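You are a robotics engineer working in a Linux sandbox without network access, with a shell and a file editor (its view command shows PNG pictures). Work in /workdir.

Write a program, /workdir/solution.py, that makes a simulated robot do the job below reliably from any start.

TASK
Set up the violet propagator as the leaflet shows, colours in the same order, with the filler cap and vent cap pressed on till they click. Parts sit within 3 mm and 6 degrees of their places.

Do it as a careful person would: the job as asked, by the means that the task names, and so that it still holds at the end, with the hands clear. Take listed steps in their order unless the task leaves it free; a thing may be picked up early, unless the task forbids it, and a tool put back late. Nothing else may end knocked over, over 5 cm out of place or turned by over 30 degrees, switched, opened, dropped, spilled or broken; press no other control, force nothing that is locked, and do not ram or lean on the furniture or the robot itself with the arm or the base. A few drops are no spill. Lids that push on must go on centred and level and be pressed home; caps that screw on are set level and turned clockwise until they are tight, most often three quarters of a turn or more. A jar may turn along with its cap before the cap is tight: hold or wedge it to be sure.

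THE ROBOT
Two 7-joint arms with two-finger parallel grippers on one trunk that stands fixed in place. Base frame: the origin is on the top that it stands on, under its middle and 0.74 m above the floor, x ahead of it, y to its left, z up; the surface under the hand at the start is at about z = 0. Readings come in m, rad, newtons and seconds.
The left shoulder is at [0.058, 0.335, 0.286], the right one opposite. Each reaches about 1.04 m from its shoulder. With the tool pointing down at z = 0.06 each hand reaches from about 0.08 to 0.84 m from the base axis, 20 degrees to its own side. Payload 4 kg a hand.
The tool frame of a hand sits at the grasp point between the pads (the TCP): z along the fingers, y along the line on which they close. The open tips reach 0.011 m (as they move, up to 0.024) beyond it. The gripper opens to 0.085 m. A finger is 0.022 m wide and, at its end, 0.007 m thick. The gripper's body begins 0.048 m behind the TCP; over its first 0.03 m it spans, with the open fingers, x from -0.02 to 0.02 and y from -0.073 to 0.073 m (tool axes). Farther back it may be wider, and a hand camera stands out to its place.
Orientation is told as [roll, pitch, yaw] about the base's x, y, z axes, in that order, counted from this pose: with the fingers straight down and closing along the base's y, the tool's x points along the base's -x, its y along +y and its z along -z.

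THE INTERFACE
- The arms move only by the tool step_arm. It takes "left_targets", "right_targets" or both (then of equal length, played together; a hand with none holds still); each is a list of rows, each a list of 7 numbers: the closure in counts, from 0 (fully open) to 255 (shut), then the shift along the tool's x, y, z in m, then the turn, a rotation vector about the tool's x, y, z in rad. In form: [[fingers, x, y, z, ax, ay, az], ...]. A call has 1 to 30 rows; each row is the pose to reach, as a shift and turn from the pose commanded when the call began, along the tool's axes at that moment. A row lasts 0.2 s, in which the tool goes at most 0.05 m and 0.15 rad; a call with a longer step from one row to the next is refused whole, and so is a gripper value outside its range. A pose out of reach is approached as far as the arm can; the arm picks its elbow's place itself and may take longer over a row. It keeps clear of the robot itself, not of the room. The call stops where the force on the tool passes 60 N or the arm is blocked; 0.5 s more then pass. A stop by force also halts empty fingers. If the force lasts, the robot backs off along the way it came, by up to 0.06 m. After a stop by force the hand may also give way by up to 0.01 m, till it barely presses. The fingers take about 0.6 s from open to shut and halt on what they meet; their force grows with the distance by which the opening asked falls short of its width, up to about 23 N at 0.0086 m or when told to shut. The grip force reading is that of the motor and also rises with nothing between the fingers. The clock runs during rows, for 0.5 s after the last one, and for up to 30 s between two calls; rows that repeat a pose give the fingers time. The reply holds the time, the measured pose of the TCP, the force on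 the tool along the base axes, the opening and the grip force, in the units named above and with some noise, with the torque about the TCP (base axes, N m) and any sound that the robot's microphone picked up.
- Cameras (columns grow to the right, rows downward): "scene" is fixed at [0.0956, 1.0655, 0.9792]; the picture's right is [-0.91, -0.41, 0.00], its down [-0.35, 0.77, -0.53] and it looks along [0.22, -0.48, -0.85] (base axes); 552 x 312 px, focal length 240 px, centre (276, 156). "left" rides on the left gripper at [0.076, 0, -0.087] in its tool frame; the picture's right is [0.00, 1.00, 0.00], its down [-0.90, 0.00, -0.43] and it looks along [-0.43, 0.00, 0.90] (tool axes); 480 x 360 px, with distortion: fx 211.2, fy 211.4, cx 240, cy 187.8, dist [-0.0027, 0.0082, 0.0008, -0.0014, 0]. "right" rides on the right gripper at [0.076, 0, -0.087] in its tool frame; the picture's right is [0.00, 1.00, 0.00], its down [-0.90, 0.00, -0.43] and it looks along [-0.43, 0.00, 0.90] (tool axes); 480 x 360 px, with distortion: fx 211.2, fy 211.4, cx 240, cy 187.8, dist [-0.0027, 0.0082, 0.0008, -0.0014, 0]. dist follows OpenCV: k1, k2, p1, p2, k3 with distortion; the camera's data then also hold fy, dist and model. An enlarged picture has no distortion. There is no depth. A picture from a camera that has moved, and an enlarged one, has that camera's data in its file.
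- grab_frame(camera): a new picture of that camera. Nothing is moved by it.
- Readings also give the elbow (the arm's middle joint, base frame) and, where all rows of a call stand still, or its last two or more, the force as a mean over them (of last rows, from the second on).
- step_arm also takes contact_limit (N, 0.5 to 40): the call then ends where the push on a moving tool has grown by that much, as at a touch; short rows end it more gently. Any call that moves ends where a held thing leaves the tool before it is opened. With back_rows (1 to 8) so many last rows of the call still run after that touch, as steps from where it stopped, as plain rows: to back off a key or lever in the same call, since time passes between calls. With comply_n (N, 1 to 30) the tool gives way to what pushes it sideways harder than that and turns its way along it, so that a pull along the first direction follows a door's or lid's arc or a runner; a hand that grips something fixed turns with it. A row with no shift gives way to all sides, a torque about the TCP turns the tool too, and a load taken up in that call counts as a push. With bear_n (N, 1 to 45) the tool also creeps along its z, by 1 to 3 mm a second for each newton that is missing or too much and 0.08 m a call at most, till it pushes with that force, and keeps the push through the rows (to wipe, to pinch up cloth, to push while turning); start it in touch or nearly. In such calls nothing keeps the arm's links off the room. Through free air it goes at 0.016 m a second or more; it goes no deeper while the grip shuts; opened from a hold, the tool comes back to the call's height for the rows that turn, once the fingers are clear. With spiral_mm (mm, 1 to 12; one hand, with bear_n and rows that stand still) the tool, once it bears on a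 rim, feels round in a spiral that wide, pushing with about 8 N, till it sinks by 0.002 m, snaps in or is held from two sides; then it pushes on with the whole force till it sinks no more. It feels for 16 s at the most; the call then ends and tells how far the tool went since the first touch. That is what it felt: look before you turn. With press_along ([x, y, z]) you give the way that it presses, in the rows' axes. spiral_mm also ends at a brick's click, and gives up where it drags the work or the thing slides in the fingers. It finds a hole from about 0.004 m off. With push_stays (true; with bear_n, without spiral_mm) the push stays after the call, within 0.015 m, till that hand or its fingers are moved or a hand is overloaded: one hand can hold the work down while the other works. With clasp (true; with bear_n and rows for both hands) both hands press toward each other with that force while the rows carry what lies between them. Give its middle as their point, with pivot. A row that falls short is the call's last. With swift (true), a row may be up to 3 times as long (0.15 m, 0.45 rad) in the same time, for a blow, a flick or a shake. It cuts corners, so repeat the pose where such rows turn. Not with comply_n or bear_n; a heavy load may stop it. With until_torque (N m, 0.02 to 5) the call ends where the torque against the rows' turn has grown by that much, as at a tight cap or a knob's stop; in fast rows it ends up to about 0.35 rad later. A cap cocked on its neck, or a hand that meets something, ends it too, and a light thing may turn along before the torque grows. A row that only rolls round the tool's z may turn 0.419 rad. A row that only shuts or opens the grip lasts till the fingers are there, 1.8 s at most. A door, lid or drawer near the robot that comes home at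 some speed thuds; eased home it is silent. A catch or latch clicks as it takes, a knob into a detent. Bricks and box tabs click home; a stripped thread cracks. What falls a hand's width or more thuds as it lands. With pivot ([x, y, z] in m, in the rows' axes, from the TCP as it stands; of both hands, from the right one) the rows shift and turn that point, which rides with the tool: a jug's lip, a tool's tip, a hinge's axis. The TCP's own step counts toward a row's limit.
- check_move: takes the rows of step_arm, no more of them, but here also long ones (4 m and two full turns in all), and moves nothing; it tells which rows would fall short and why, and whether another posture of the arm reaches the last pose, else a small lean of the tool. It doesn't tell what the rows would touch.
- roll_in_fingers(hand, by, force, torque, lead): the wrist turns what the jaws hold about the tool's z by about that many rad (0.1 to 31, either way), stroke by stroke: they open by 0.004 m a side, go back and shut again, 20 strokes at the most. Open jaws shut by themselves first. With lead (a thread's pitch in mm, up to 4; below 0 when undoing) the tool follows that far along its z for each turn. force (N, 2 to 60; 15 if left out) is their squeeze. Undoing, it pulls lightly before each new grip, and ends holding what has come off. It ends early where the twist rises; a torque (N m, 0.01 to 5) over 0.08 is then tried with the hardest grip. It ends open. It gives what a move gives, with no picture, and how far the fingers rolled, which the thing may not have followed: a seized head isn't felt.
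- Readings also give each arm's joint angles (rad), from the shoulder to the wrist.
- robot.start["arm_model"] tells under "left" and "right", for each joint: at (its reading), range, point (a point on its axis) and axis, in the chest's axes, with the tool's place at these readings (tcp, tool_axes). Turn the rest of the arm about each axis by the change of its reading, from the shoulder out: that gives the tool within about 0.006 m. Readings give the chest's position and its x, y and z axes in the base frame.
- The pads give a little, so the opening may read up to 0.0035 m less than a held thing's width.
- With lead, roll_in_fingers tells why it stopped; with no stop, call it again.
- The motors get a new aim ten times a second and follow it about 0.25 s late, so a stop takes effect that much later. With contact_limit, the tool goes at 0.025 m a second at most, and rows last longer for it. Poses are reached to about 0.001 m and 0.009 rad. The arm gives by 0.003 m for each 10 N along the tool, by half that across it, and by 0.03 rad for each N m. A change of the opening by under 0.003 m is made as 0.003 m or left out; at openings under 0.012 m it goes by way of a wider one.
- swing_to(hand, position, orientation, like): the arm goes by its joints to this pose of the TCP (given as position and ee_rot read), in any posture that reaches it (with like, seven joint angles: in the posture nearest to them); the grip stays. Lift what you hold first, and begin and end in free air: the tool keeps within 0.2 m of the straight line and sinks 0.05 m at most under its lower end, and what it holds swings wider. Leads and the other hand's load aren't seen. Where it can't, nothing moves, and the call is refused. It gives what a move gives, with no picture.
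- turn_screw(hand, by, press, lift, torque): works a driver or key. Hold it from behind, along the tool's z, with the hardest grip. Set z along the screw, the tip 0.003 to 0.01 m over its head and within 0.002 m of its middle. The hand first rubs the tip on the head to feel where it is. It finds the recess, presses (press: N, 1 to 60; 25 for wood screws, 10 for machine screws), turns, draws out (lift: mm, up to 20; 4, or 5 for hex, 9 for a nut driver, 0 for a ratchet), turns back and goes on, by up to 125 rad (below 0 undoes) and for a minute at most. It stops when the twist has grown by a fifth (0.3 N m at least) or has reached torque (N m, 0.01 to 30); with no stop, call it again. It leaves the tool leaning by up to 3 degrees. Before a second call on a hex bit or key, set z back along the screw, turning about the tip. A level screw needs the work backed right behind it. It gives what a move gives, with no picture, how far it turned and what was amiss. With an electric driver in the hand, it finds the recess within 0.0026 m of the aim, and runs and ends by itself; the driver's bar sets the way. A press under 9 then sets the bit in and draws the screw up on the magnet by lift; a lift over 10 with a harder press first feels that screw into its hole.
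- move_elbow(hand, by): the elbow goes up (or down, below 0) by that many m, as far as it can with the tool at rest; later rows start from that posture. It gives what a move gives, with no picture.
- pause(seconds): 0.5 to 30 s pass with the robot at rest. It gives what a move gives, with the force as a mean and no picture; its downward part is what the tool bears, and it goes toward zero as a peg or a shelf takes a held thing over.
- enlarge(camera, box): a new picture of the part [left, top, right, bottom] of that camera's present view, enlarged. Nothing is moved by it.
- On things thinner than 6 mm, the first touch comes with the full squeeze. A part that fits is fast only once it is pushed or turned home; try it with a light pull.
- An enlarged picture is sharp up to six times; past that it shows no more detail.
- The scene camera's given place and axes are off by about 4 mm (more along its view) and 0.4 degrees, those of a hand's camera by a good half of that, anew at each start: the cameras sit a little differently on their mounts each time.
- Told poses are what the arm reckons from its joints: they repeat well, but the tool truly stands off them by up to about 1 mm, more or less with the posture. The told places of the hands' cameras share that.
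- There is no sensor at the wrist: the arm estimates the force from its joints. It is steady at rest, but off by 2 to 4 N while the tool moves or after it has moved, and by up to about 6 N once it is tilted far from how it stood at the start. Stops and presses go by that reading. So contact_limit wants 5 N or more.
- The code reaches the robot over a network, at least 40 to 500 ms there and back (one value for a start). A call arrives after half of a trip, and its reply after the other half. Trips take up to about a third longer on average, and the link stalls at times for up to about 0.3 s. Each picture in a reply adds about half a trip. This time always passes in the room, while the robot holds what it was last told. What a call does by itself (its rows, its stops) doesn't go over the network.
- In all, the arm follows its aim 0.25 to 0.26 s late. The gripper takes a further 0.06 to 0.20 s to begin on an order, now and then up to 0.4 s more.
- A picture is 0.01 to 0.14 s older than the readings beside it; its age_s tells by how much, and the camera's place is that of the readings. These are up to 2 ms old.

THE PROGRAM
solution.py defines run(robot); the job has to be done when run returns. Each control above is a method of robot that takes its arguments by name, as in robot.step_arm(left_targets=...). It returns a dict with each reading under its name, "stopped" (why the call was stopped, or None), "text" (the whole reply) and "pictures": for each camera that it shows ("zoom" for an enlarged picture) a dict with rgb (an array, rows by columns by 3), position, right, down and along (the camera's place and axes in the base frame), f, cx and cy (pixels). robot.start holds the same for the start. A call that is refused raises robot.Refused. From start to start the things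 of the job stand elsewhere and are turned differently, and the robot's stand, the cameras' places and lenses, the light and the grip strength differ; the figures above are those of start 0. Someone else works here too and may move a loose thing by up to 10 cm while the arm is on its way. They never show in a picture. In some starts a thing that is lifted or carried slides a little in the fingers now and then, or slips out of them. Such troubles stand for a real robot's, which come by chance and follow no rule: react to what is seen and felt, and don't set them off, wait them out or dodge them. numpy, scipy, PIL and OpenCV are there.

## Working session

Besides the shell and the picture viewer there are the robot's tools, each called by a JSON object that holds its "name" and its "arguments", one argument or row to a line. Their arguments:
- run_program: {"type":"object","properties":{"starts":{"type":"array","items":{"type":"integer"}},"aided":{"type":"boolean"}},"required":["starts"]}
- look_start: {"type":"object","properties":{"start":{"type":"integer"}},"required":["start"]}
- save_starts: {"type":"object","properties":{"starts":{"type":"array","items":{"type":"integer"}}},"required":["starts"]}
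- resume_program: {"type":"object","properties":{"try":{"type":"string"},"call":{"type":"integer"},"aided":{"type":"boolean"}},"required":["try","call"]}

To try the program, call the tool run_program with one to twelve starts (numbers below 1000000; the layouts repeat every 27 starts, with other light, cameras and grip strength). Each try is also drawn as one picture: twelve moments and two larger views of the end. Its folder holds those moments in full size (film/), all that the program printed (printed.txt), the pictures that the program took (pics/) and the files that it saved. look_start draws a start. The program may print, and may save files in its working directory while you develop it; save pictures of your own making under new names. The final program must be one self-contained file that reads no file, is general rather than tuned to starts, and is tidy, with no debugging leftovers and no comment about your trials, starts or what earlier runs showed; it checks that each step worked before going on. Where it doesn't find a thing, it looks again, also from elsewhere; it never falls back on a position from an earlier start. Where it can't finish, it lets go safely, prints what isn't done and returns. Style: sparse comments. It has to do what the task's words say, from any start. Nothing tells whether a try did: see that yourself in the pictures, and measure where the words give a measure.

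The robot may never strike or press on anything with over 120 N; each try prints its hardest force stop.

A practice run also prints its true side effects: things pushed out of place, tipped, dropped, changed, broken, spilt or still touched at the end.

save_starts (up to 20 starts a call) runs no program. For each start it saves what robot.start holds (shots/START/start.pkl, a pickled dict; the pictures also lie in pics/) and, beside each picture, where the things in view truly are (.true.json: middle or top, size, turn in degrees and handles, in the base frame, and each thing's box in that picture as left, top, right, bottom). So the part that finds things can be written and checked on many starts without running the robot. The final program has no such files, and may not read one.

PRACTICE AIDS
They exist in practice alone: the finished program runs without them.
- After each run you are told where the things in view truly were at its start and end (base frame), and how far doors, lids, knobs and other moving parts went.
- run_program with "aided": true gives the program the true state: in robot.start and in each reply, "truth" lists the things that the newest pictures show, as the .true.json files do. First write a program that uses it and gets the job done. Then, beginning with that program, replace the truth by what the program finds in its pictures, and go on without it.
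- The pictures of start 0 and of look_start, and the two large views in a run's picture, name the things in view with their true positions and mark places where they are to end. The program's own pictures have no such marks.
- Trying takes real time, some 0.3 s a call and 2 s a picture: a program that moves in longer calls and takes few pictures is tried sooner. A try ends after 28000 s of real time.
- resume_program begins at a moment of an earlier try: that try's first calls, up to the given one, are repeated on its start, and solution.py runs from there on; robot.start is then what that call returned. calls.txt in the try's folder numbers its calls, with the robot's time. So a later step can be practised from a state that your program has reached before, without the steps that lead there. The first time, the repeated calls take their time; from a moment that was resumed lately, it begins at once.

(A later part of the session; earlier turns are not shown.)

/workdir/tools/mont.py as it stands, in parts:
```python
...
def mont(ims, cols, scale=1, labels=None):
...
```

```bash
cd /workdir && ls && wc -l src/* tools/* && cat src/a_base.py
```

```text
pics
runs
shots
solution.py
src
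start0
tools
v
  230 src/a_base.py
   71 src/b_arm.py
   93 tools/eng.py
   19 tools/fit_holder.py
   46 tools/fit_rest.py
   33 tools/holder.pkl
   64 tools/lib0.py
   91 tools/lib1.py
   14 tools/mont.py
   13 tools/t.py
   21 tools/tail_survey.py
  695 total
"""Sets up the violet propagator: holder, pots, labels, filler cap, dome, vent cap.

The hand cameras find the parts by colour and then fit their measured shapes to the
edges in the picture. Every part is measured again in the fingers, over its place and
after it is let go. Lengths are metres unless they are scaled by MM.
"""
import itertools

import cv2
import numpy as np
from scipy.spatial.transform import Rotation

MM = 1e-3
UP = np.array([0.0, 0.0, 1.0])
TOOL_DOWN = np.diag([-1.0, 1.0, -1.0])
inv = np.linalg.inv
norm = np.linalg.norm


class Trouble(Exception):
    """A step did not work and has to be taken up again."""


# ---------------------------------------------------------------- geometry

def wrap(angle):
    return (angle + np.pi) % (2 * np.pi) - np.pi


def turn(vector):
    return cv2.Rodrigues(np.array(vector, float))[0]


def turn_of(matrix):
    return Rotation.from_matrix(matrix[:3, :3]).as_rotvec()


def frame(position=(0, 0, 0), rotation=np.eye(3)):
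    pose = np.eye(4)
    pose[:3, :3], pose[:3, 3] = rotation, position
    return pose


def twist(step):
    return frame(step[:3], turn(step[3:]))


def flat(x, y, z=0.0, yaw=0.0):
    return frame((x, y, z), turn(UP * yaw))


def tool(position, yaw, pitch=0.0):
    """A tool pose; a positive pitch points the fingers toward the camera's side."""
    return frame(position, turn(UP * yaw) @ turn((0, pitch, 0)) @ TOOL_DOWN)


def shifted(pose, by):
    return frame(by) @ pose


def apply(pose, points):
    return np.asarray(points) @ pose[:3, :3].T + pose[:3, 3]


def yaw_of(pose):
    return np.arctan2(-pose[0, 1], pose[1, 1])


def tilt_of(pose):
    return np.arccos(np.clip(pose[2, 2], -1, 1))


def gap(a, b):
    return norm(a[:3, 3] - b[:3, 3])


# ---------------------------------------------------------------- shapes

def rect(x, y, half_x, half_y, z):
    return np.array([[x + i * half_x, y + j * half_y, z]
                     for i, j in ((-1, -1), (1, -1), (1, 1), (-1, 1))]) * MM


def ring(x, y, radius, z):
    angle = np.arange(32) * np.pi / 16
    return np.c_[x + radius * np.cos(angle), y + radius * np.sin(angle), np.full(32, z)] * MM


class Solid:
    """A convex body between two outlines."""

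    def __init__(self, low, high):
        n = len(low)
        i = np.arange(n)
        j = (i + 1) % n
        self.corners = v = np.vstack([low, high])
        normals = np.vstack([np.cross(v[j] - v[i], v[i + n] - v[i]),
                             np.cross(v[1] - v[0], v[n // 2] - v[0]),
                             np.cross(v[n + 1] - v[n], v[n + n // 2] - v[n])])
        on_face = np.vstack([low, low[:1], high[:1]])
        normals /= norm(normals, axis=1)[:, None]
        self.normals = normals * np.sign(np.sum(normals * (on_face - v.mean(0)), 1))[:, None]
        self.offsets = np.sum(self.normals * on_face, 1)
        # Per edge: its two corners and its two faces.
        self.edges = np.vstack([np.c_[i, j, i, np.full(n, n)],
                                np.c_[i + n, j + n, i, np.full(n, n + 1)],
                                np.c_[j, j + n, i, j]])

    def hides(self, eye, points, grow=-0.1 * MM):
        rate = (points - eye) @ self.normals.T
        cross = (self.offsets + grow - self.normals @ eye) / np.where(rate == 0, 1e-12, rate)
        return np.where(rate < 0, cross, 0).max(1) < np.where(rate >= 0, cross, 1).min(1)


def box(x, y, half_x, half_y, low, high):
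    return Solid(rect(x, y, half_x, half_y, low), rect(x, y, half_x, half_y, high))


def cone(x, y, low_radius, low, high_radius, high):
    return Solid(ring(x, y, low_radius, low), ring(x, y, high_radius, high))


class Shape:
    """Solids, with lines drawn on their upper faces and patches of another colour."""

    def __init__(self, solids, lines=(), patches=(), bulk=None, glass=()):
        self.solids, self.glass, self.patches = list(solids), list(glass), list(patches)
        self.bulk = list(bulk or self.solids + self.glass)
        rows = [np.hstack([s.corners[s.edges[:, 0]], s.corners[s.edges[:, 1]],
                           s.normals[s.edges[:, 2]], s.normals[s.edges[:, 3]]])
                for s in self.solids + self.glass]
        for line in list(lines) + self.patches:
            up = np.tile(UP, (len(line), 1))
            rows.append(np.hstack([line, np.roll(line, -1, 0), up, -up]))
        self.start, self.end, self.face_a, self.face_b = np.hsplit(np.vstack(rows), 4)
        corners = np.vstack([s.corners for s in self.solids + self.glass])
        self.low, self.high = corners.min(0), corners.max(0)
        self.middle = (self.low + self.high) / 2
        self.boxes = np.array([[s.corners.min(0), s.corners.max(0)] for s in self.bulk])
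        self.skin = np.vstack([self.skin_of(s) for s in self.bulk])

    @staticmethod
    def skin_of(solid, step=3 * MM):
        low, high = solid.corners.min(0), solid.corners.max(0)
        axes = [np.linspace(a, b, int((b - a) / step) + 2) for a, b in zip(low, high)]
        grid = np.stack(np.meshgrid(*axes), -1).reshape(-1, 3)
        depth = (grid @ solid.normals.T - solid.offsets).max(1)
        return np.vstack([grid[(depth < 1e-6) & (depth > -0.7 * step)], solid.corners])

    def edge_points(self, eye, step):
        """Points on the edges that can be seen from eye, with the edges' directions."""
        sight = eye - self.start
        front_a, front_b = np.sum(self.face_a * sight, 1) > 0, np.sum(self.face_b * sight, 1) > 0
        crease = np.sum(self.face_a * self.face_b, 1) < 0.9
        shown = np.flatnonzero((front_a != front_b) | (front_a & front_b & crease))
        span = (self.end - self.start)[shown]
        count = np.maximum(1, np.round(norm(span, axis=1) / step)).astype(int)
        part = np.concatenate([(np.arange(n) + 0.5) / n for n in count])
        span = np.repeat(span, count, 0)
        points = np.repeat(self.start[shown], count, 0) + span * part[:, None]
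        seen = np.ones(len(points), bool)
        for solid in self.solids:
            seen &= ~solid.hides(eye, points)
        return points[seen], span[seen] / norm(span[seen], axis=1)[:, None]


# The kit, in mm. The trough's white plate and the holder's slots are on their -y sides.
ORDER = ("pink", "blue", "yellow", "purple")
PLACES_X = (-118, -48, 48, 118)
HOLE_Y, SLOT_Y, FILLER_Y = 14, -36.1, -34

TROUGH = Shape([box(0, 0, 168, 60, 0, 48)],
               [rect(0, 0, 165.5, 57.4, 48)],
               bulk=[box(0, y, 168, 4, 0, 48) for y in (-56, 56)]
               + [box(x, 0, 4, 60, 0, 48) for x in (-164, 164)])
HOLDER = Shape([box(0, 0, 159, 50.9, 36.5, 40), box(0, 14, 3.8, 17.6, 40, 67.8),
                cone(0, FILLER_Y, 8, 40, 8, 46.7), cone(0, FILLER_Y, 8, 46.7, 6.9, 48.3)]
               + [box(x, SLOT_Y, 9.5, 4.6, 40, 52.1) for x in PLACES_X],
               [ring(0, FILLER_Y, 4.4, 48.3)] + [rect(x, SLOT_Y, 6.6, 1.6, 52.1) for x in PLACES_X],
               [ring(x, HOLE_Y, 23.8, 40) for x in PLACES_X],
               bulk=[box(0, 0, 159, 51, 0, 40), box(0, 14, 4, 18, 40, 68),
                     cone(0, FILLER_Y, 8, 40, 8, 48.5)]
               + [box(x, SLOT_Y, 9.5, 4.6, 40, 52) for x in PLACES_X])
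POT = Shape([cone(0, 0, 18.1, 0, 23, 33), cone(0, 0, 26, 33, 26, 48)],
            patches=[ring(0, 0, 24.4, 48)],
            bulk=[cone(0, 0, 18.1, 0, 23, 33), cone(0, 0, 26, 33, 26, 48), cone(0, 0, 22, 48, 22, 74)])
LABEL = Shape([Solid(rect(0, 0, 4, 1, 0), rect(0, 0, 6, 1, 2.5)),
               box(0, 0, 6, 1, 2.5, 24), box(0, 0, 13, 1, 24, 44)])
STAND = Shape([box(0, 0, 80, 20, 0, 8)] + [box(x, 0, 11, 5.5, 8, 22) for x in (-60, -20, 20, 60)])
FILLER = Shape([cone(0, 0, 11.8, 0, 11.8, 14.6), cone(0, 0, 11.8, 14.6, 10.5, 16)])
VENT = Shape([cone(0, 0, 19, 0, 19, 12), cone(0, 0, 19, 12, 18, 13)])
NECK = Shape([cone(0, 0, 17, 75.3, 17, 87.3), cone(0, 0, 14.5, 87.3, 14.5, 93.8),
              cone(0, 0, 14.5, 93.8, 13, 95.3)], [ring(0, 0, 10.9, 95.3)])
DOME = Shape(NECK.solids, [ring(0, 0, 10.9, 95.3)],
             glass=[box(0, 0, 164, 56, 0, 2),
                    Solid(rect(0, 0, 162, 54.9, 4), rect(0, 0, 159.8, 52.1, 73.5))])


# ---------------------------------------------------------------- the hand

MOUNT = frame((0.076, 0, -0.0874), np.array([[0, -0.9024, -0.431], [1, 0, 0], [0, -0.431, 0.9024]]))
OPEN = 85.2 * MM


def tip_reach(width):
    """How far the finger tips stand beyond the TCP."""
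    return min(24, np.sqrt(57.1 ** 2 - (width / MM / 2 - 4.9) ** 2) - 32) * MM


def hand_boxes(width):
    """The gripper as boxes in the tool frame; the first nine show in its own camera."""
    half, tip = width / MM / 2, tip_reach(width) / MM
    finger = [(11, half, half + 6.5, tip - 37, tip), (13.5, half + 6, half + 12, tip - 37, tip - 7),
              (19, half, half + 14, tip - 60, tip - 34), (15, half, half + 30, tip - 62, tip - 41)]
    boxes = [[(-x, min(s * a, s * b), low), (x, max(s * a, s * b), high)]
             for x, a, b, low, high in finger for s in (-1, 1)]
    span = 60 + 0.3 * half
    boxes += [[(-20, -span, -95), (20, span, -48)],
              [(-15, -half / 2 - 48, -60), (15, half / 2 + 48, max(-47, tip - 60))],
              [(-38, -42, -170), (38, 42, -95)], [(-57, -20, -116), (-30, 20, -76)],
              [(60, -17, -118), (102, 17, -79)], [(30, -47, -168), (84, 47, -138)]]
    return np.array(boxes) * MM


def box_distance(points, boxes):
    """The least distance from points to boxes, negative inside."""
    if not len(points):
        return np.inf
    out = np.abs(points[:, None] - boxes.mean(1)) - (boxes[:, 1] - boxes[:, 0]) / 2
    return (norm(np.maximum(out, 0), axis=2) + np.minimum(out.max(2), 0)).min()
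```

```bash
cd /workdir && cat src/b_arm.py && cat tools/tail_survey.py && cat tools/eng.py && cat tools/mont.py
```

```text
# ---------------------------------------------------------------- the arms

class Kinematics:
    UPPER, FORE, HAND = 0.4208, 0.3143, 0.3095

    def __init__(self, model, chest):
        self.rest, self.range = np.array(model["at"]), np.array(model["range"])
        self.points, self.axes = np.array(model["point"]) + chest, np.array(model["axis"])
        self.axes /= norm(self.axes, axis=1)[:, None]
        rotation = Rotation.from_matrix(np.array(model["tool_axes"]).T).as_matrix()
        self.tcp = frame(np.array(model["tcp"]) + chest, rotation)
        self.side = -np.sign(self.axes[0, 2])
        self.shoulder = np.r_[self.points[0, :2], self.points[1, 2]]

    def forward(self, joints):
        """The tool's pose, with a point on and the axis of each joint."""
        rotation, shift, points, axes = np.eye(3), np.zeros(3), [], []
        for point, axis, angle in zip(self.points, self.axes, joints - self.rest):
            points.append(rotation @ point + shift)
            axes.append(rotation @ axis)
            step = turn(axes[-1] * angle)
            rotation, shift = step @ rotation, step @ (shift - points[-1]) + points[-1]
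        return frame(shift, rotation) @ self.tcp, np.array(points), np.array(axes)

    def posture(self, pose, margin=0.05):
        """Joint angles that reach pose with the elbow up, or None."""
        finger = pose[:3, 2]
        wrist = pose[:3, 3] - finger * self.HAND - self.shoulder
        far = norm(wrist)
        if not 0.24 < far < self.UPPER + self.FORE - 0.008:
            return None
        joints = np.zeros(7)
        joints[0] = -self.side * np.arctan2(wrist[1], wrist[0])
        joints[1] = np.arccos(wrist[2] / far) - np.arccos(
            (far ** 2 + self.UPPER ** 2 - self.FORE ** 2) / (2 * far * self.UPPER))
        joints[3] = np.arccos((far ** 2 - self.UPPER ** 2 - self.FORE ** 2) / (2 * self.UPPER * self.FORE))
        axes = self.forward(joints)[2]
        fore = axes[4] * self.side
        roll = np.arctan2(finger @ axes[5], finger @ np.cross(axes[5], fore))
        bend = np.arccos(np.clip(finger @ fore, -1, 1))
        if abs(roll) > np.pi / 2:
            roll, bend = wrap(roll + np.pi), -bend
        joints[4:6] = roll * self.side, bend
        now, _, axes = self.forward(joints)
        joints[6] = np.arctan2(np.cross(now[:3, 0], pose[:3, 0]) @ axes[6], now[:3, 0] @ pose[:3, 0])
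        free = [0, 1, 3, 4, 5, 6]
        for _ in range(12):
            now, points, axes = self.forward(joints)
            error = np.r_[pose[:3, 3] - now[:3, 3], 0.3 * turn_of(pose @ inv(now))]
            if norm(error) < 1 * MM:
                joints = wrap(joints)
                inside = (joints > self.range[:, 0] + margin) & (joints < self.range[:, 1] - margin)
                return joints if inside.all() else None
            slope = np.vstack([np.cross(axes, now[:3, 3] - points).T, 0.3 * axes.T])[:, free]
            joints[free] += np.linalg.solve(slope.T @ slope + 1e-4 * np.eye(6), slope.T @ error)
        return None

    def spine(self, joints):
        """Points along the links, from the foot to the hand."""
        pose, points, _ = self.forward(joints)
        knots = [self.shoulder * (1, 1, 0), self.shoulder, points[3], points[5],
                 pose[:3, 3] - 0.15 * pose[:3, 2]]
        return np.vstack([np.linspace(a, b, 10) for a, b in zip(knots, knots[1:])])

    def bearing(self, position):
        return np.arctan2(position[1] - self.shoulder[1], position[0] - self.shoulder[0])

    def around(self, bearing, radius, z):
        return np.r_[self.shoulder[:2] + radius * np.array([np.cos(bearing), np.sin(bearing)]), z]

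import pickle
def run(robot):
    st=robot.start; last=[st]; log=[]
    K={h:Kinematics(st['arm_model'][h],np.array(st['chest position'])) for h in ('left','right')}
    def swing(h,T):
        q=K[h].posture(T)
        if q is None: print('no posture',h,T[:3,3]); return False
        try: r=robot.swing_to(hand=h,position=T[:3,3].tolist(),orientation=Rotation.from_matrix(T[:3,:3]@TOOL_DOWN).as_euler('xyz').tolist(),like=q.tolist())
        except robot.Refused as e: print('refused',h,T[:3,3],e); return False
        if r['stopped']: print(r['stopped'])
        last[0]=r; return True
    def shot(h,box=[0,0,480,360]):
        p=robot.enlarge(camera=h,box=box)['pictures']['zoom']; p['hand']=h; p['joints']={k:last[0][k+'_joint angles'] for k in K}; log.append(p)
    q7=st['right_joint angles'][6]
    swing('right',tool(K['right'].around(0,0.22,0.45),-np.sign(q7)*np.pi/2))
    L=K['left']
    for pitch,azs in ((-0.1,(-65,-25,15,55,95)),(0.75,(95,63,31,-1,-33,-65))):
        for a in np.radians(azs):
            if swing('left',tool(L.around(a,0.33,0.36),a+np.pi,pitch)): shot('left')
    pickle.dump((st['arm_model'],st['chest position'],log),open('survey.pkl','wb'))
import numpy as np, cv2, pickle
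from scipy.spatial.transform import Rotation as Rot
def se3(x):
    T=np.eye(4); T[:3,:3]=cv2.Rodrigues(np.array(x[3:6],float))[0]; T[:3,3]=x[:3]; return T
def app(T,P): return P@T[:3,:3].T+T[:3,3]
class Part:
    def __init__(s,lo,hi,solid=True):
        n=len(lo); i=np.arange(n); j=(i+1)%n; s.v=np.vstack([lo,hi]).astype(float); s.solid=solid
        v=s.v
        N=np.vstack([np.cross(v[j]-v[i],v[i+n]-v[i]),np.cross(v[0]-v[1],v[n//2+1 if n>4 else 2]-v[1])[None],np.cross(v[n+1]-v[n],v[n+n//2]-v[n])[None]])
        N/=np.linalg.norm(N,axis=1)[:,None]; P=np.vstack([v[:n],v[:1],v[n:n+1]])
        N*=np.sign(np.sum(N*(P-v.mean(0)),1))[:,None]
        s.N=N; s.d=np.sum(N*P,1)
        s.e=np.vstack([np.c_[i,j,i,i*0+n],np.c_[i+n,j+n,i,i*0+n+1],np.c_[j,j+n,i,j]])
    def hit(s,c,P,shrink=1e-4):
        a=(s.N@c-s.d+shrink)[None]; b=(P-c)@s.N.T
        with np.errstate(divide='ignore',invalid='ignore'): t=-a/b
        t0=np.where(b<0,t,0).max(1); t1=np.where(b>=0,t,1).min(1)
        return np.maximum(t0,0)<np.minimum(t1,1)
def rect(x,y,hx,hy,z): return np.array([[x-hx,y-hy,z],[x+hx,y-hy,z],[x+hx,y+hy,z],[x-hx,y+hy,z]])
def circ(x,y,r,z,n=32):
    a=np.arange(n)*2*np.pi/n; return np.c_[x+r*np.cos(a),y+r*np.sin(a),np.full(n,z)]
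def box(x,y,hx,hy,z0,z1,**k): return Part(rect(x,y,hx,hy,z0),rect(x,y,hx,hy,z1),**k)
def cone(x,y,r0,z0,r1,z1,**k): return Part(circ(x,y,r0,z0),circ(x,y,r1,z1),**k)
class Model:
    def __init__(s,parts,loops=()):
        s.parts=parts; A=[];B=[];N1=[];N2=[]
        for p in parts: A.append(p.v[p.e[:,0]]);B.append(p.v[p.e[:,1]]);N1.append(p.N[p.e[:,2]]);N2.append(p.N[p.e[:,3]])
        for l in loops:
            A.append(l);B.append(np.roll(l,-1,0));N1.append(np.tile([0,0,1.],(len(l),1)));N2.append(np.tile([0,0,-1.],(len(l),1)))
        s.A,s.B,s.N1,s.N2=map(np.vstack,(A,B,N1,N2))
    def samples(s,c,step):
        f1=np.sum(s.N1*(c-s.A),1)>0; f2=np.sum(s.N2*(c-s.A),1)>0
        k=np.flatnonzero((f1!=f2)|(f1&f2&(np.sum(s.N1*s.N2,1)<0.9)))
        n=np.maximum(1,np.round(np.linalg.norm(s.B-s.A,axis=1)[k]/step)).astype(int)
        e=np.repeat(k,n); t=np.concatenate([(np.arange(m)+.5)/m for m in n])
        P=s.at(e,t); ok=np.ones(len(P),bool)
        for p in s.parts:
            if p.solid: ok&=~p.hit(c,P)
        return e[ok],t[ok]
    def at(s,e,t): return s.A[e]+(s.B[e]-s.A[e])*t[:,None]
class View:
    def __init__(s,f,hand=None):
        p=pickle.load(open(f,'rb')); s.name=f; s.rgb=p['rgb']; s.f=p['f']; s.c=np.array([p['cx'],p['cy']]); s.hand=p.get('hand',hand)
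        s.T=np.eye(4); u,_,vt=np.linalg.svd(np.c_[p['right'],p['down'],p['along']]); s.T[:3,:3]=u@vt; s.T[:3,3]=p['position']
        s.F=cv2.GaussianBlur(np.sqrt(s.rgb.astype(np.float32)+4),(0,0),1.0); s.tool=p.get('tool')
    def px(s,X,off=0.5): return X[:,:2]/X[:,2:]*s.f+s.c-off
def search(v,uv,n,r):
    k=np.arange(-r-1,r+2); t=np.c_[-n[:,1],n[:,0]]; pr=0
    for o in (-3,0,3):
        m=(uv[:,None]+n[:,None]*k[None,:,None]+t[:,None]*o).astype(np.float32)
        pr=pr+cv2.remap(v.F,m[...,0],m[...,1],cv2.INTER_LINEAR,borderMode=cv2.BORDER_REPLICATE)/3
    g=np.linalg.norm(pr[:,2:]-pr[:,:-2],axis=2); k=k[1:-1]
    pk=np.zeros_like(g,bool); pk[:,1:-1]=(g[:,1:-1]>=g[:,:-2])&(g[:,1:-1]>g[:,2:])
    sc=np.where(pk,g*np.exp(-.5*(k/(0.6*r))**2),0); i=np.clip(sc.argmax(1),1,len(k)-2); j=np.arange(len(g))
    a,b,c=g[j,i-1],g[j,i],g[j,i+1]
    return k[i]+np.clip(0.5*(a-c)/(a-2*b+c-1e-9),-.5,.5), np.where(sc.max(1)>0,b,0)
def joint(build,x0,views,free,sched=(3,2,1.2,.8,.5,.4),step=1.5,prior={},verbose=True,gmin=0.25):
    """x in mm / mrad; build(x)->(Model in m, T)"""
    x=dict(x0)
    def cam(v,x): return v.T@se3(np.array([x[v.hand[0]+k] for k in ('x','y','z','a','b','c')])/1e3)
    for rng in sched:
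        M,T=build(x); obs=[]
        for v in views:
            C=np.linalg.inv(cam(v,x))@(T(v) if callable(T) else T); e,t=M.samples(np.linalg.inv(C)[:3,3],step/1e3)
            X=app(C,M.at(e,t)); uv=v.px(X,x.get('off',.5)); d=v.px(app(C,M.at(e,t+.01)),x.get('off',.5))-uv; d/=np.linalg.norm(d,axis=1)[:,None]; n=np.c_[d[:,1],-d[:,0]]
            h,w=v.rgb.shape[:2]; ok=(uv[:,0]>4)&(uv[:,0]<w-5)&(uv[:,1]>4)&(uv[:,1]<h-5)&(X[:,2]>0)
            if ok.sum()<5: continue
            e,t,uv,n,X=e[ok],t[ok],uv[ok],n[ok],X[ok]; sc=v.f/np.median(X[:,2])/1e3
            o,g=search(v,uv,n,max(2,int(np.ceil(rng*sc))))
            obs.append((v,e,t,np.sum(uv*n,1)+o,n,np.clip((g-gmin)/(2*gmin),0,1),sc))
        def res(x):
            M,T=build(x)
            return np.concatenate([(np.sum(v.px(app(np.linalg.inv(cam(v,x))@(T(v) if callable(T) else T),M.at(e,t)),x.get('off',.5))*n,1)-y)/sc for v,e,t,y,n,g,sc in obs])
        g=np.concatenate([o[5] for o in obs]); r=res(x)
        J=np.array([(res({**x,k:x[k]+.01})-r)/.01 for k in free]).T; d=np.zeros(len(free))
        Pw=np.array([1/prior.get(k,30)**2 for k in free]); pd=np.array([x[k]-x0[k] for k in free])
        for it in range(8):
            w=g/(1+((r+J@d)/(rng/3))**2)**2/0.5**2
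            H=J.T@(J*w[:,None])+np.diag(Pw); d=-np.linalg.solve(H,J.T@(w*r)+Pw*pd)
        for k,dk in zip(free,d): x[k]+=dk
    rr=r+J@d
    if verbose:
        print('n',len(r),'med',np.median(np.abs(rr[g>.5])).round(3)); sd=np.sqrt(np.diag(np.linalg.inv(H)))
        print(' '.join(f'{k}={x[k]:.2f}({s:.2f})' for k,s in zip(free,sd)))
    ims=[]; M,T=build(x)
    for v,e,t,y,n,g,sc in obs:
        im=np.clip(v.rgb[...,::-1]*(130/np.percentile(v.rgb,70)),0,255).astype(np.uint8).copy()
        for u,gg in zip(v.px(app(np.linalg.inv(cam(v,x))@(T(v) if callable(T) else T),M.at(e,t)),x.get('off',.5)),g): cv2.circle(im,tuple(np.round(u*16).astype(int)),14,(0,255,0) if gg>.5 else (0,0,255),-1,cv2.LINE_AA,4)
        ims.append(im)
    return x,ims
CAL={h+k:0. for h in 'lr' for k in 'xyzabc'}
def pose(x): return se3(np.array([x['X'],x['Y'],x['Z'],0,0,x['yaw']])/1e3)@se3(np.array([0,0,0,x.get('rx',0),x.get('ry',0),0])/1e3)
import sys, cv2, numpy as np
def mont(ims, cols, scale=1, labels=None):
    h=max(i.shape[0] for i in ims); w=max(i.shape[1] for i in ims)
    rows=(len(ims)+cols-1)//cols
    out=np.zeros((rows*h,cols*w,3),np.uint8)
    for k,i in enumerate(ims):
        i=i.copy()
        if labels: cv2.putText(i,str(labels[k]),(3,14),0,0.5,(0,255,255),1)
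        out[k//cols*h:k//cols*h+i.shape[0],k%cols*w:k%cols*w+i.shape[1]]=i
    if scale!=1: out=cv2.resize(out,None,fx=scale,fy=scale,interpolation=cv2.INTER_CUBIC if scale>1 else cv2.INTER_AREA)
    return out
if __name__=='__main__':
    out=sys.argv[1]; cols=int(sys.argv[2]); sc=float(sys.argv[3]); fs=sys.argv[4:]
    cv2.imwrite(out,mont([cv2.imread(f) for f in fs],cols,sc,[f[-22:-4] for f in fs]))
```

```bash
cd /workdir && cat > tools/show_survey.py <<'E'
import sys,pickle,cv2,numpy as np
sys.path.insert(0,'tools')
from mont import mont
for s in sys.argv[1:]:
    m,c,log=pickle.load(open(f'runs/011_start{s}/survey.pkl','rb'))
    ims=[p['rgb'][...,::-1] for p in log]
    st=pickle.load(open(f'shots/{s}/start.pkl','rb'))
    ims.append(cv2.resize(st['pictures']['scene']['rgb'][...,::-1],(480,271)))
    cv2.imwrite(f'v/sv{s}.png',mont(ims,4,0.9,list(range(12))))
E
python3 tools/show_survey.py 0 4 7 9 12 16 21 23 24 25; cat shots/0/pics/000_scene.true.json | head -c 3500; ls runs/011_start0
```

```text
{"time_s": 0.0, "things": [{"name": "water trough", "centre": [0.247, 0.51, 0.024], "size": [0.336, 0.12, 0.048], "yaw": -179.0, "tilt": 0, "foot_top_z": [0.0, 0.048], "box": [257, 136, 336, 186]}, {"name": "pot holder", "centre": [0.458, 0.791, 0.034], "size": [0.318, 0.102, 0.068], "yaw": -1.0, "tilt": 0, "foot_top_z": [0.0, 0.068], "box": [186, 170, 264, 221]}, {"name": "pink pot", "centre": [0.317, 0.257, 0.037], "size": [0.052, 0.052, 0.074], "yaw": 30.0, "tilt": 0, "foot_top_z": [0.0, 0.074], "box": [297, 110, 307, 123]}, {"name": "pink plant label", "centre": [0.42, 0.192, 0.03], "size": [0.026, 0.002, 0.044], "yaw": -99.0, "tilt": 1, "foot_top_z": [0.008, 0.052]}, {"name": "blue pot", "centre": [0.631, 0.157, 0.037], "size": [0.052, 0.052, 0.074], "yaw": -62.0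, "tilt": 0, "foot_top_z": [0.0, 0.074], "box": [251, 79, 261, 93]}, {"name": "blue plant label", "centre": [0.433, 0.271, 0.03], "size": [0.026, 0.002, 0.044], "yaw": -99.0, "tilt": 1, "foot_top_z": [0.008, 0.052]}, {"name": "yellow pot", "centre": [0.311, 0.352, 0.037], "size": [0.052, 0.052, 0.074], "yaw": -43.0, "tilt": 0, "foot_top_z": [0.0, 0.074], "box": [291, 124, 302, 136]}, {"name": "yellow plant label", "centre": [0.414, 0.152, 0.03], "size": [0.026, 0.002, 0.044], "yaw": -99.0, "tilt": 1, "foot_top_z": [0.008, 0.052]}, {"name": "purple pot", "centre": [0.198, 0.349, 0.037], "size": [0.052, 0.052, 0.074], "yaw": -34.0, "tilt": 0, "foot_top_z": [0.0, 0.074], "box": [313, 130, 324, 144]}, {"name": "purple plant label", "centre": [0.425, 0.231, 0.03], "size": [0.026, 0.002, 0.044], "yaw": -99.0, "tilt": 1, "foot_top_z": [0.008, 0.052]}, {"name": "clear dome", "centre": [0.253, 0.963, 0.048], "size": [0.328, 0.112, 0.095], "yaw": -8.0, "tilt": 0, "foot_top_z": [0.0, 0.095], "box": [204, 217, 295, 297]}, {"name": "filler cap", "centre": [0.248, 0.742, 0.008], "size": [0.024, 0.024, 0.016], "yaw": -116.0, "tilt": 0, "foot_top_z": [0.0, 0.016], "box": [272, 202, 278, 209]}, {"name": "vent cap", "centre": [0.415, 0.691, 0.007], "size": [0.038, 0.038, 0.013], "yaw": -111.0, "tilt": 0, "foot_top_z": [0.0, 0.013], "box": [241, 176, 250, 185]}, {"name": "propagator leaflet", "centre": [0.596, 0.506, 0.133], "size": [0.42, 0.193, 0.265], "yaw": -94.0, "tilt": 0, "foot_top_z": [0.0, 0.265], "box": [176, 80, 269, 178]}, {"name": "hanger hook", "centre": [0.395, 0.015, 0.071], "size": [0.031, 0.025, 0.117], "yaw": -90.0, "tilt": 0, "foot_top_z": [0.012, 0.129], "box": [302, 68, 307, 85]}, {"name": "hook block", "centre": [0.395, 0.015, 0.01], "size": [0.056, 0.056, 0.02], "yaw":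 -90.0, "tilt": 0, "foot_top_z": [0.0, 0.02], "box": [299, 82, 309, 90]}]}calls.txt
film
film.png
pics
printed.txt
solution.py
survey.pkl
```

View /workdir/v/sv0.png

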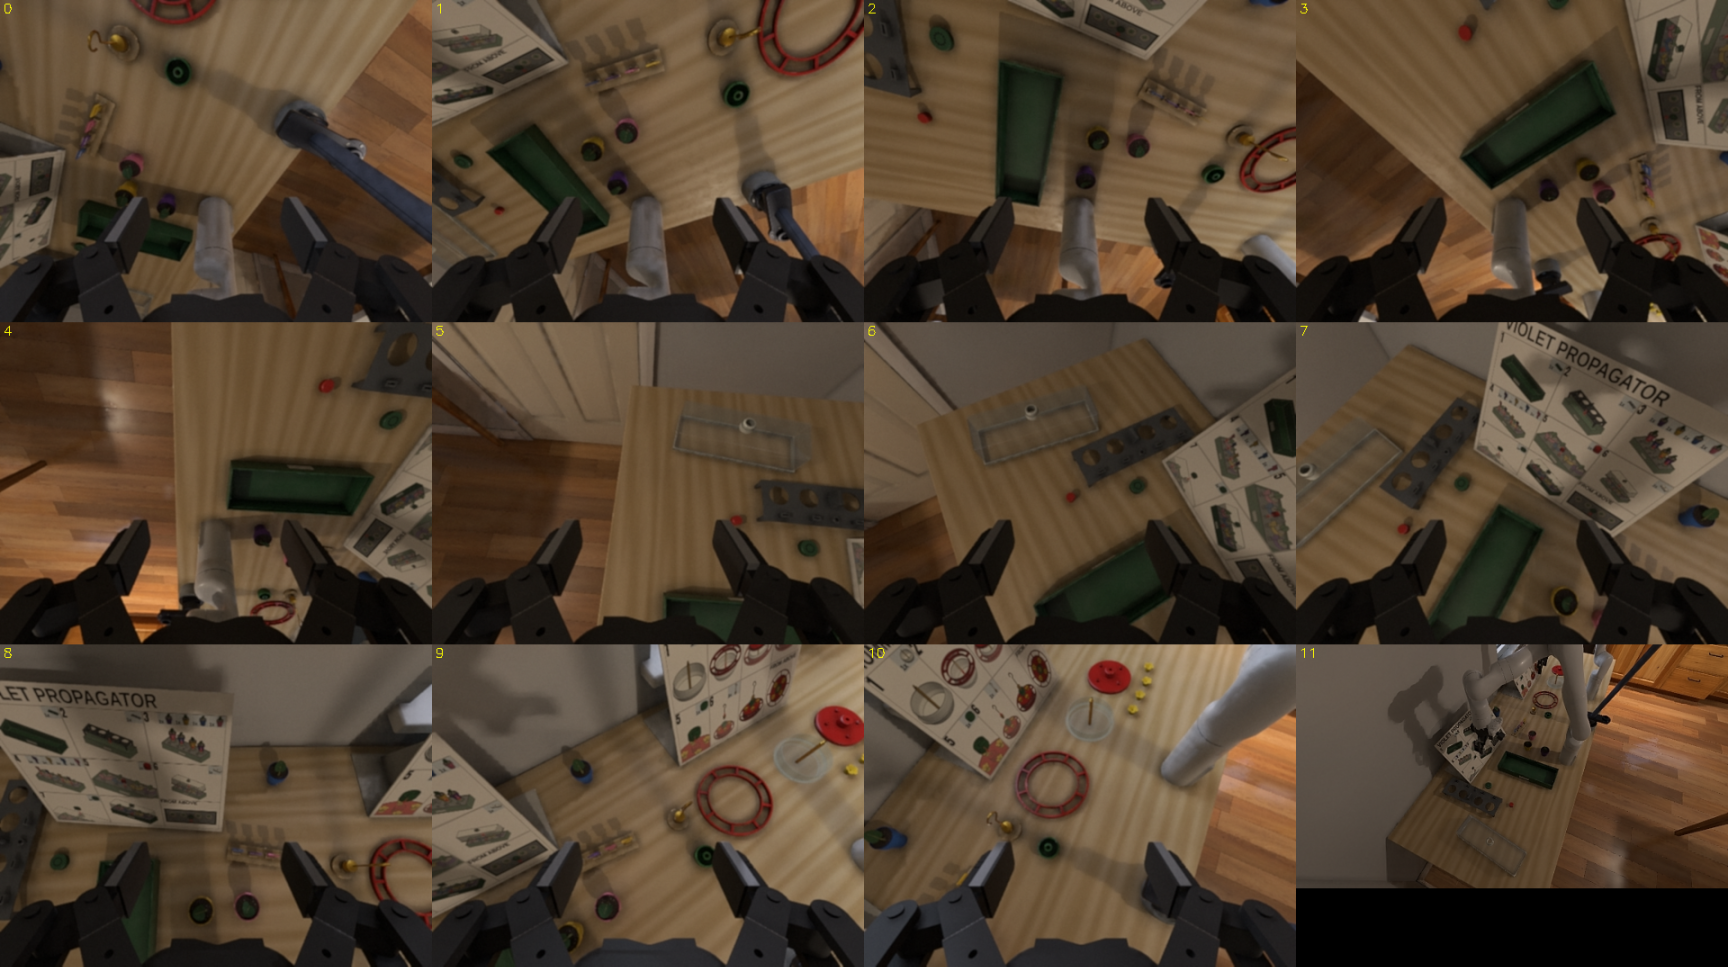

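View /workdir/v/sv12.png

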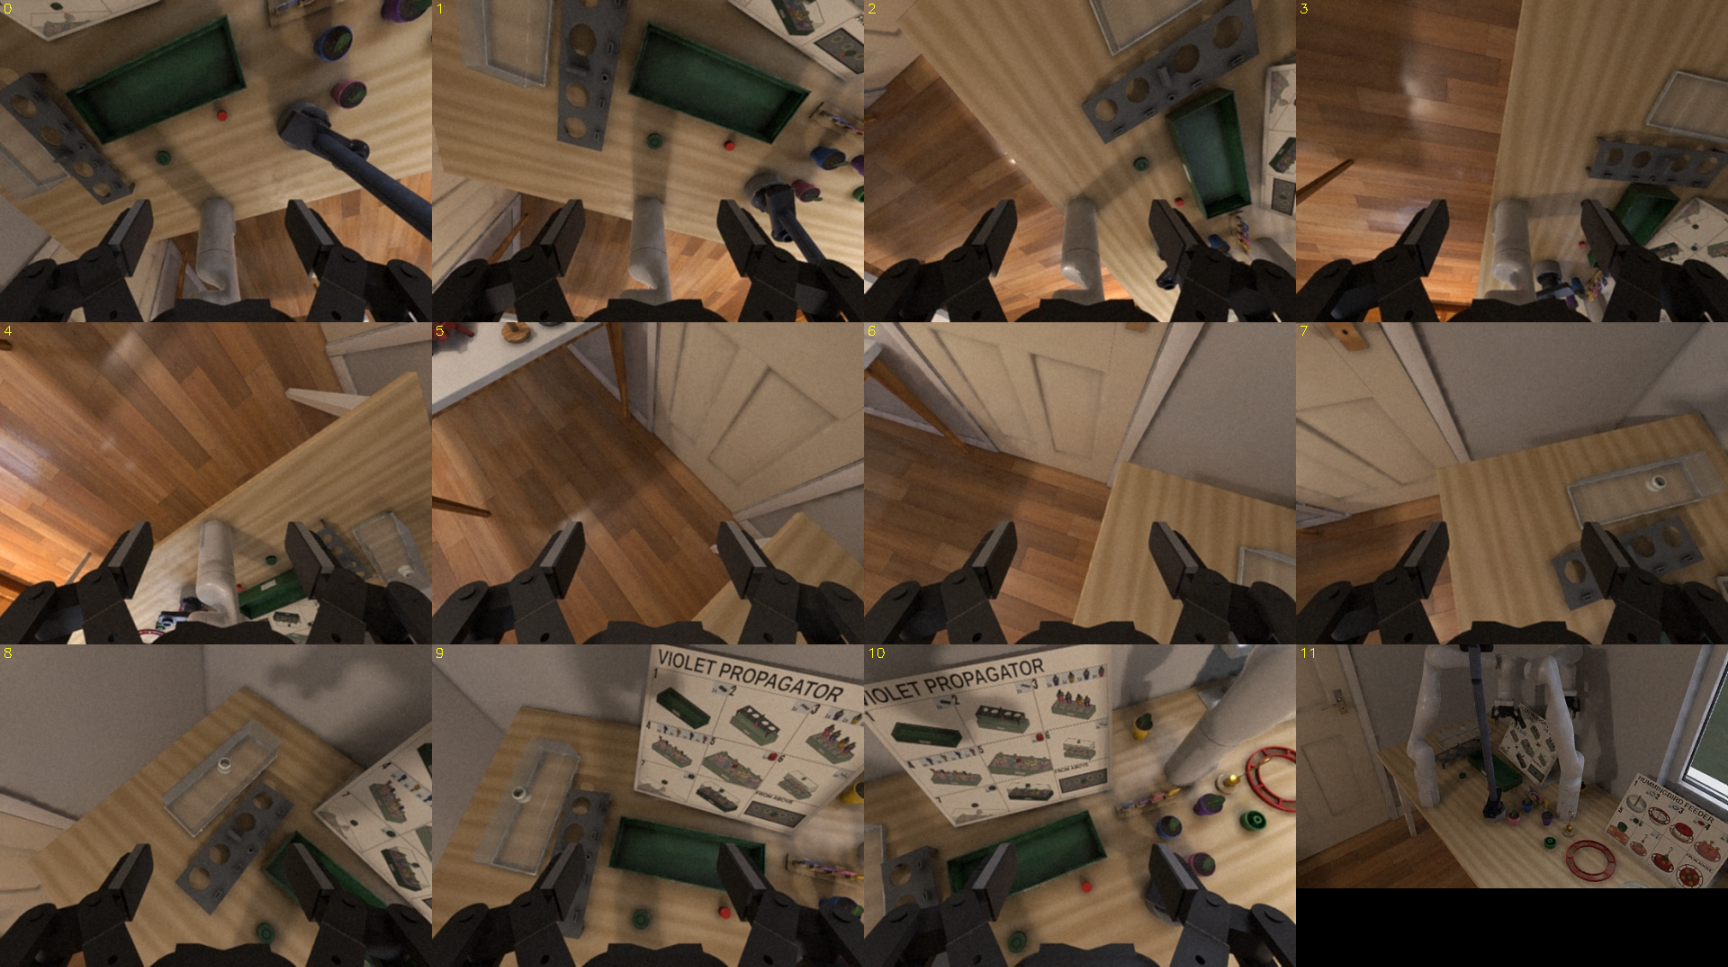

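```bash
cd /workdir && cat > tools/truth.py <<'E'
import json,glob,numpy as np
def truth(s):
    out={}
    for f in sorted(glob.glob(f'/workdir/shots/{s}/pics/*.true.json')):
        for t in json.load(open(f))['things']: out[t['name']]=t
    return out
E
python3 - <<'E'
import sys; sys.path.insert(0,'tools')
from truth import truth
import numpy as np, cv2
from mont import mont
ims=[]
col={'pink':(200,150,255),'blue':(255,80,0),'yellow':(0,220,220),'purple':(160,0,160),'filler':(0,0,255),'vent':(0,200,0),'water':(0,100,0),'pot':(90,90,90),'clear':(200,200,0),'propagator':(0,0,0),'hanger':(0,140,200)}
for s in list(range(26)):
    T=truth(s); im=np.full((220,400,3),255,np.uint8)
    P=lambda x,y:(int(285-y*240),int(185-x*240))
    for n,t in T.items():
        c=t['centre'];a=np.radians(t['yaw']);sx,sy=np.array(t['size'][:2])/2
        k=col.get(n.split()[0],(180,180,180))
        if n.endswith(' pot') or 'cap' in n: cv2.circle(im,P(*c[:2]),int(sx*240+.5),k,-1)
        else:
            R=np.array([[np.cos(a),-np.sin(a)],[np.sin(a),np.cos(a)]])
            pts=[P(*(np.array(c[:2])+R@[i*sx,j*sy])) for i,j in((-1,-1),(1,-1),(1,1),(-1,1))]
            cv2.polylines(im,[np.array(pts)],True,k,1); cv2.line(im,pts[0],pts[1],k,2)
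    for x,y,r in((.058,.335,.046),(.058,-.335,.046),(0,0,.03)): cv2.circle(im,P(x,y),int(r*240),(0,0,0),1)
    cv2.putText(im,str(s),(3,20),0,.7,(0,0,0),2); cv2.rectangle(im,(0,0),(399,219),(128,128,128))
    ims.append(im)
cv2.imwrite('v/lay.png',mont(ims,5,0.95))
E
```

```text
(no output)
```

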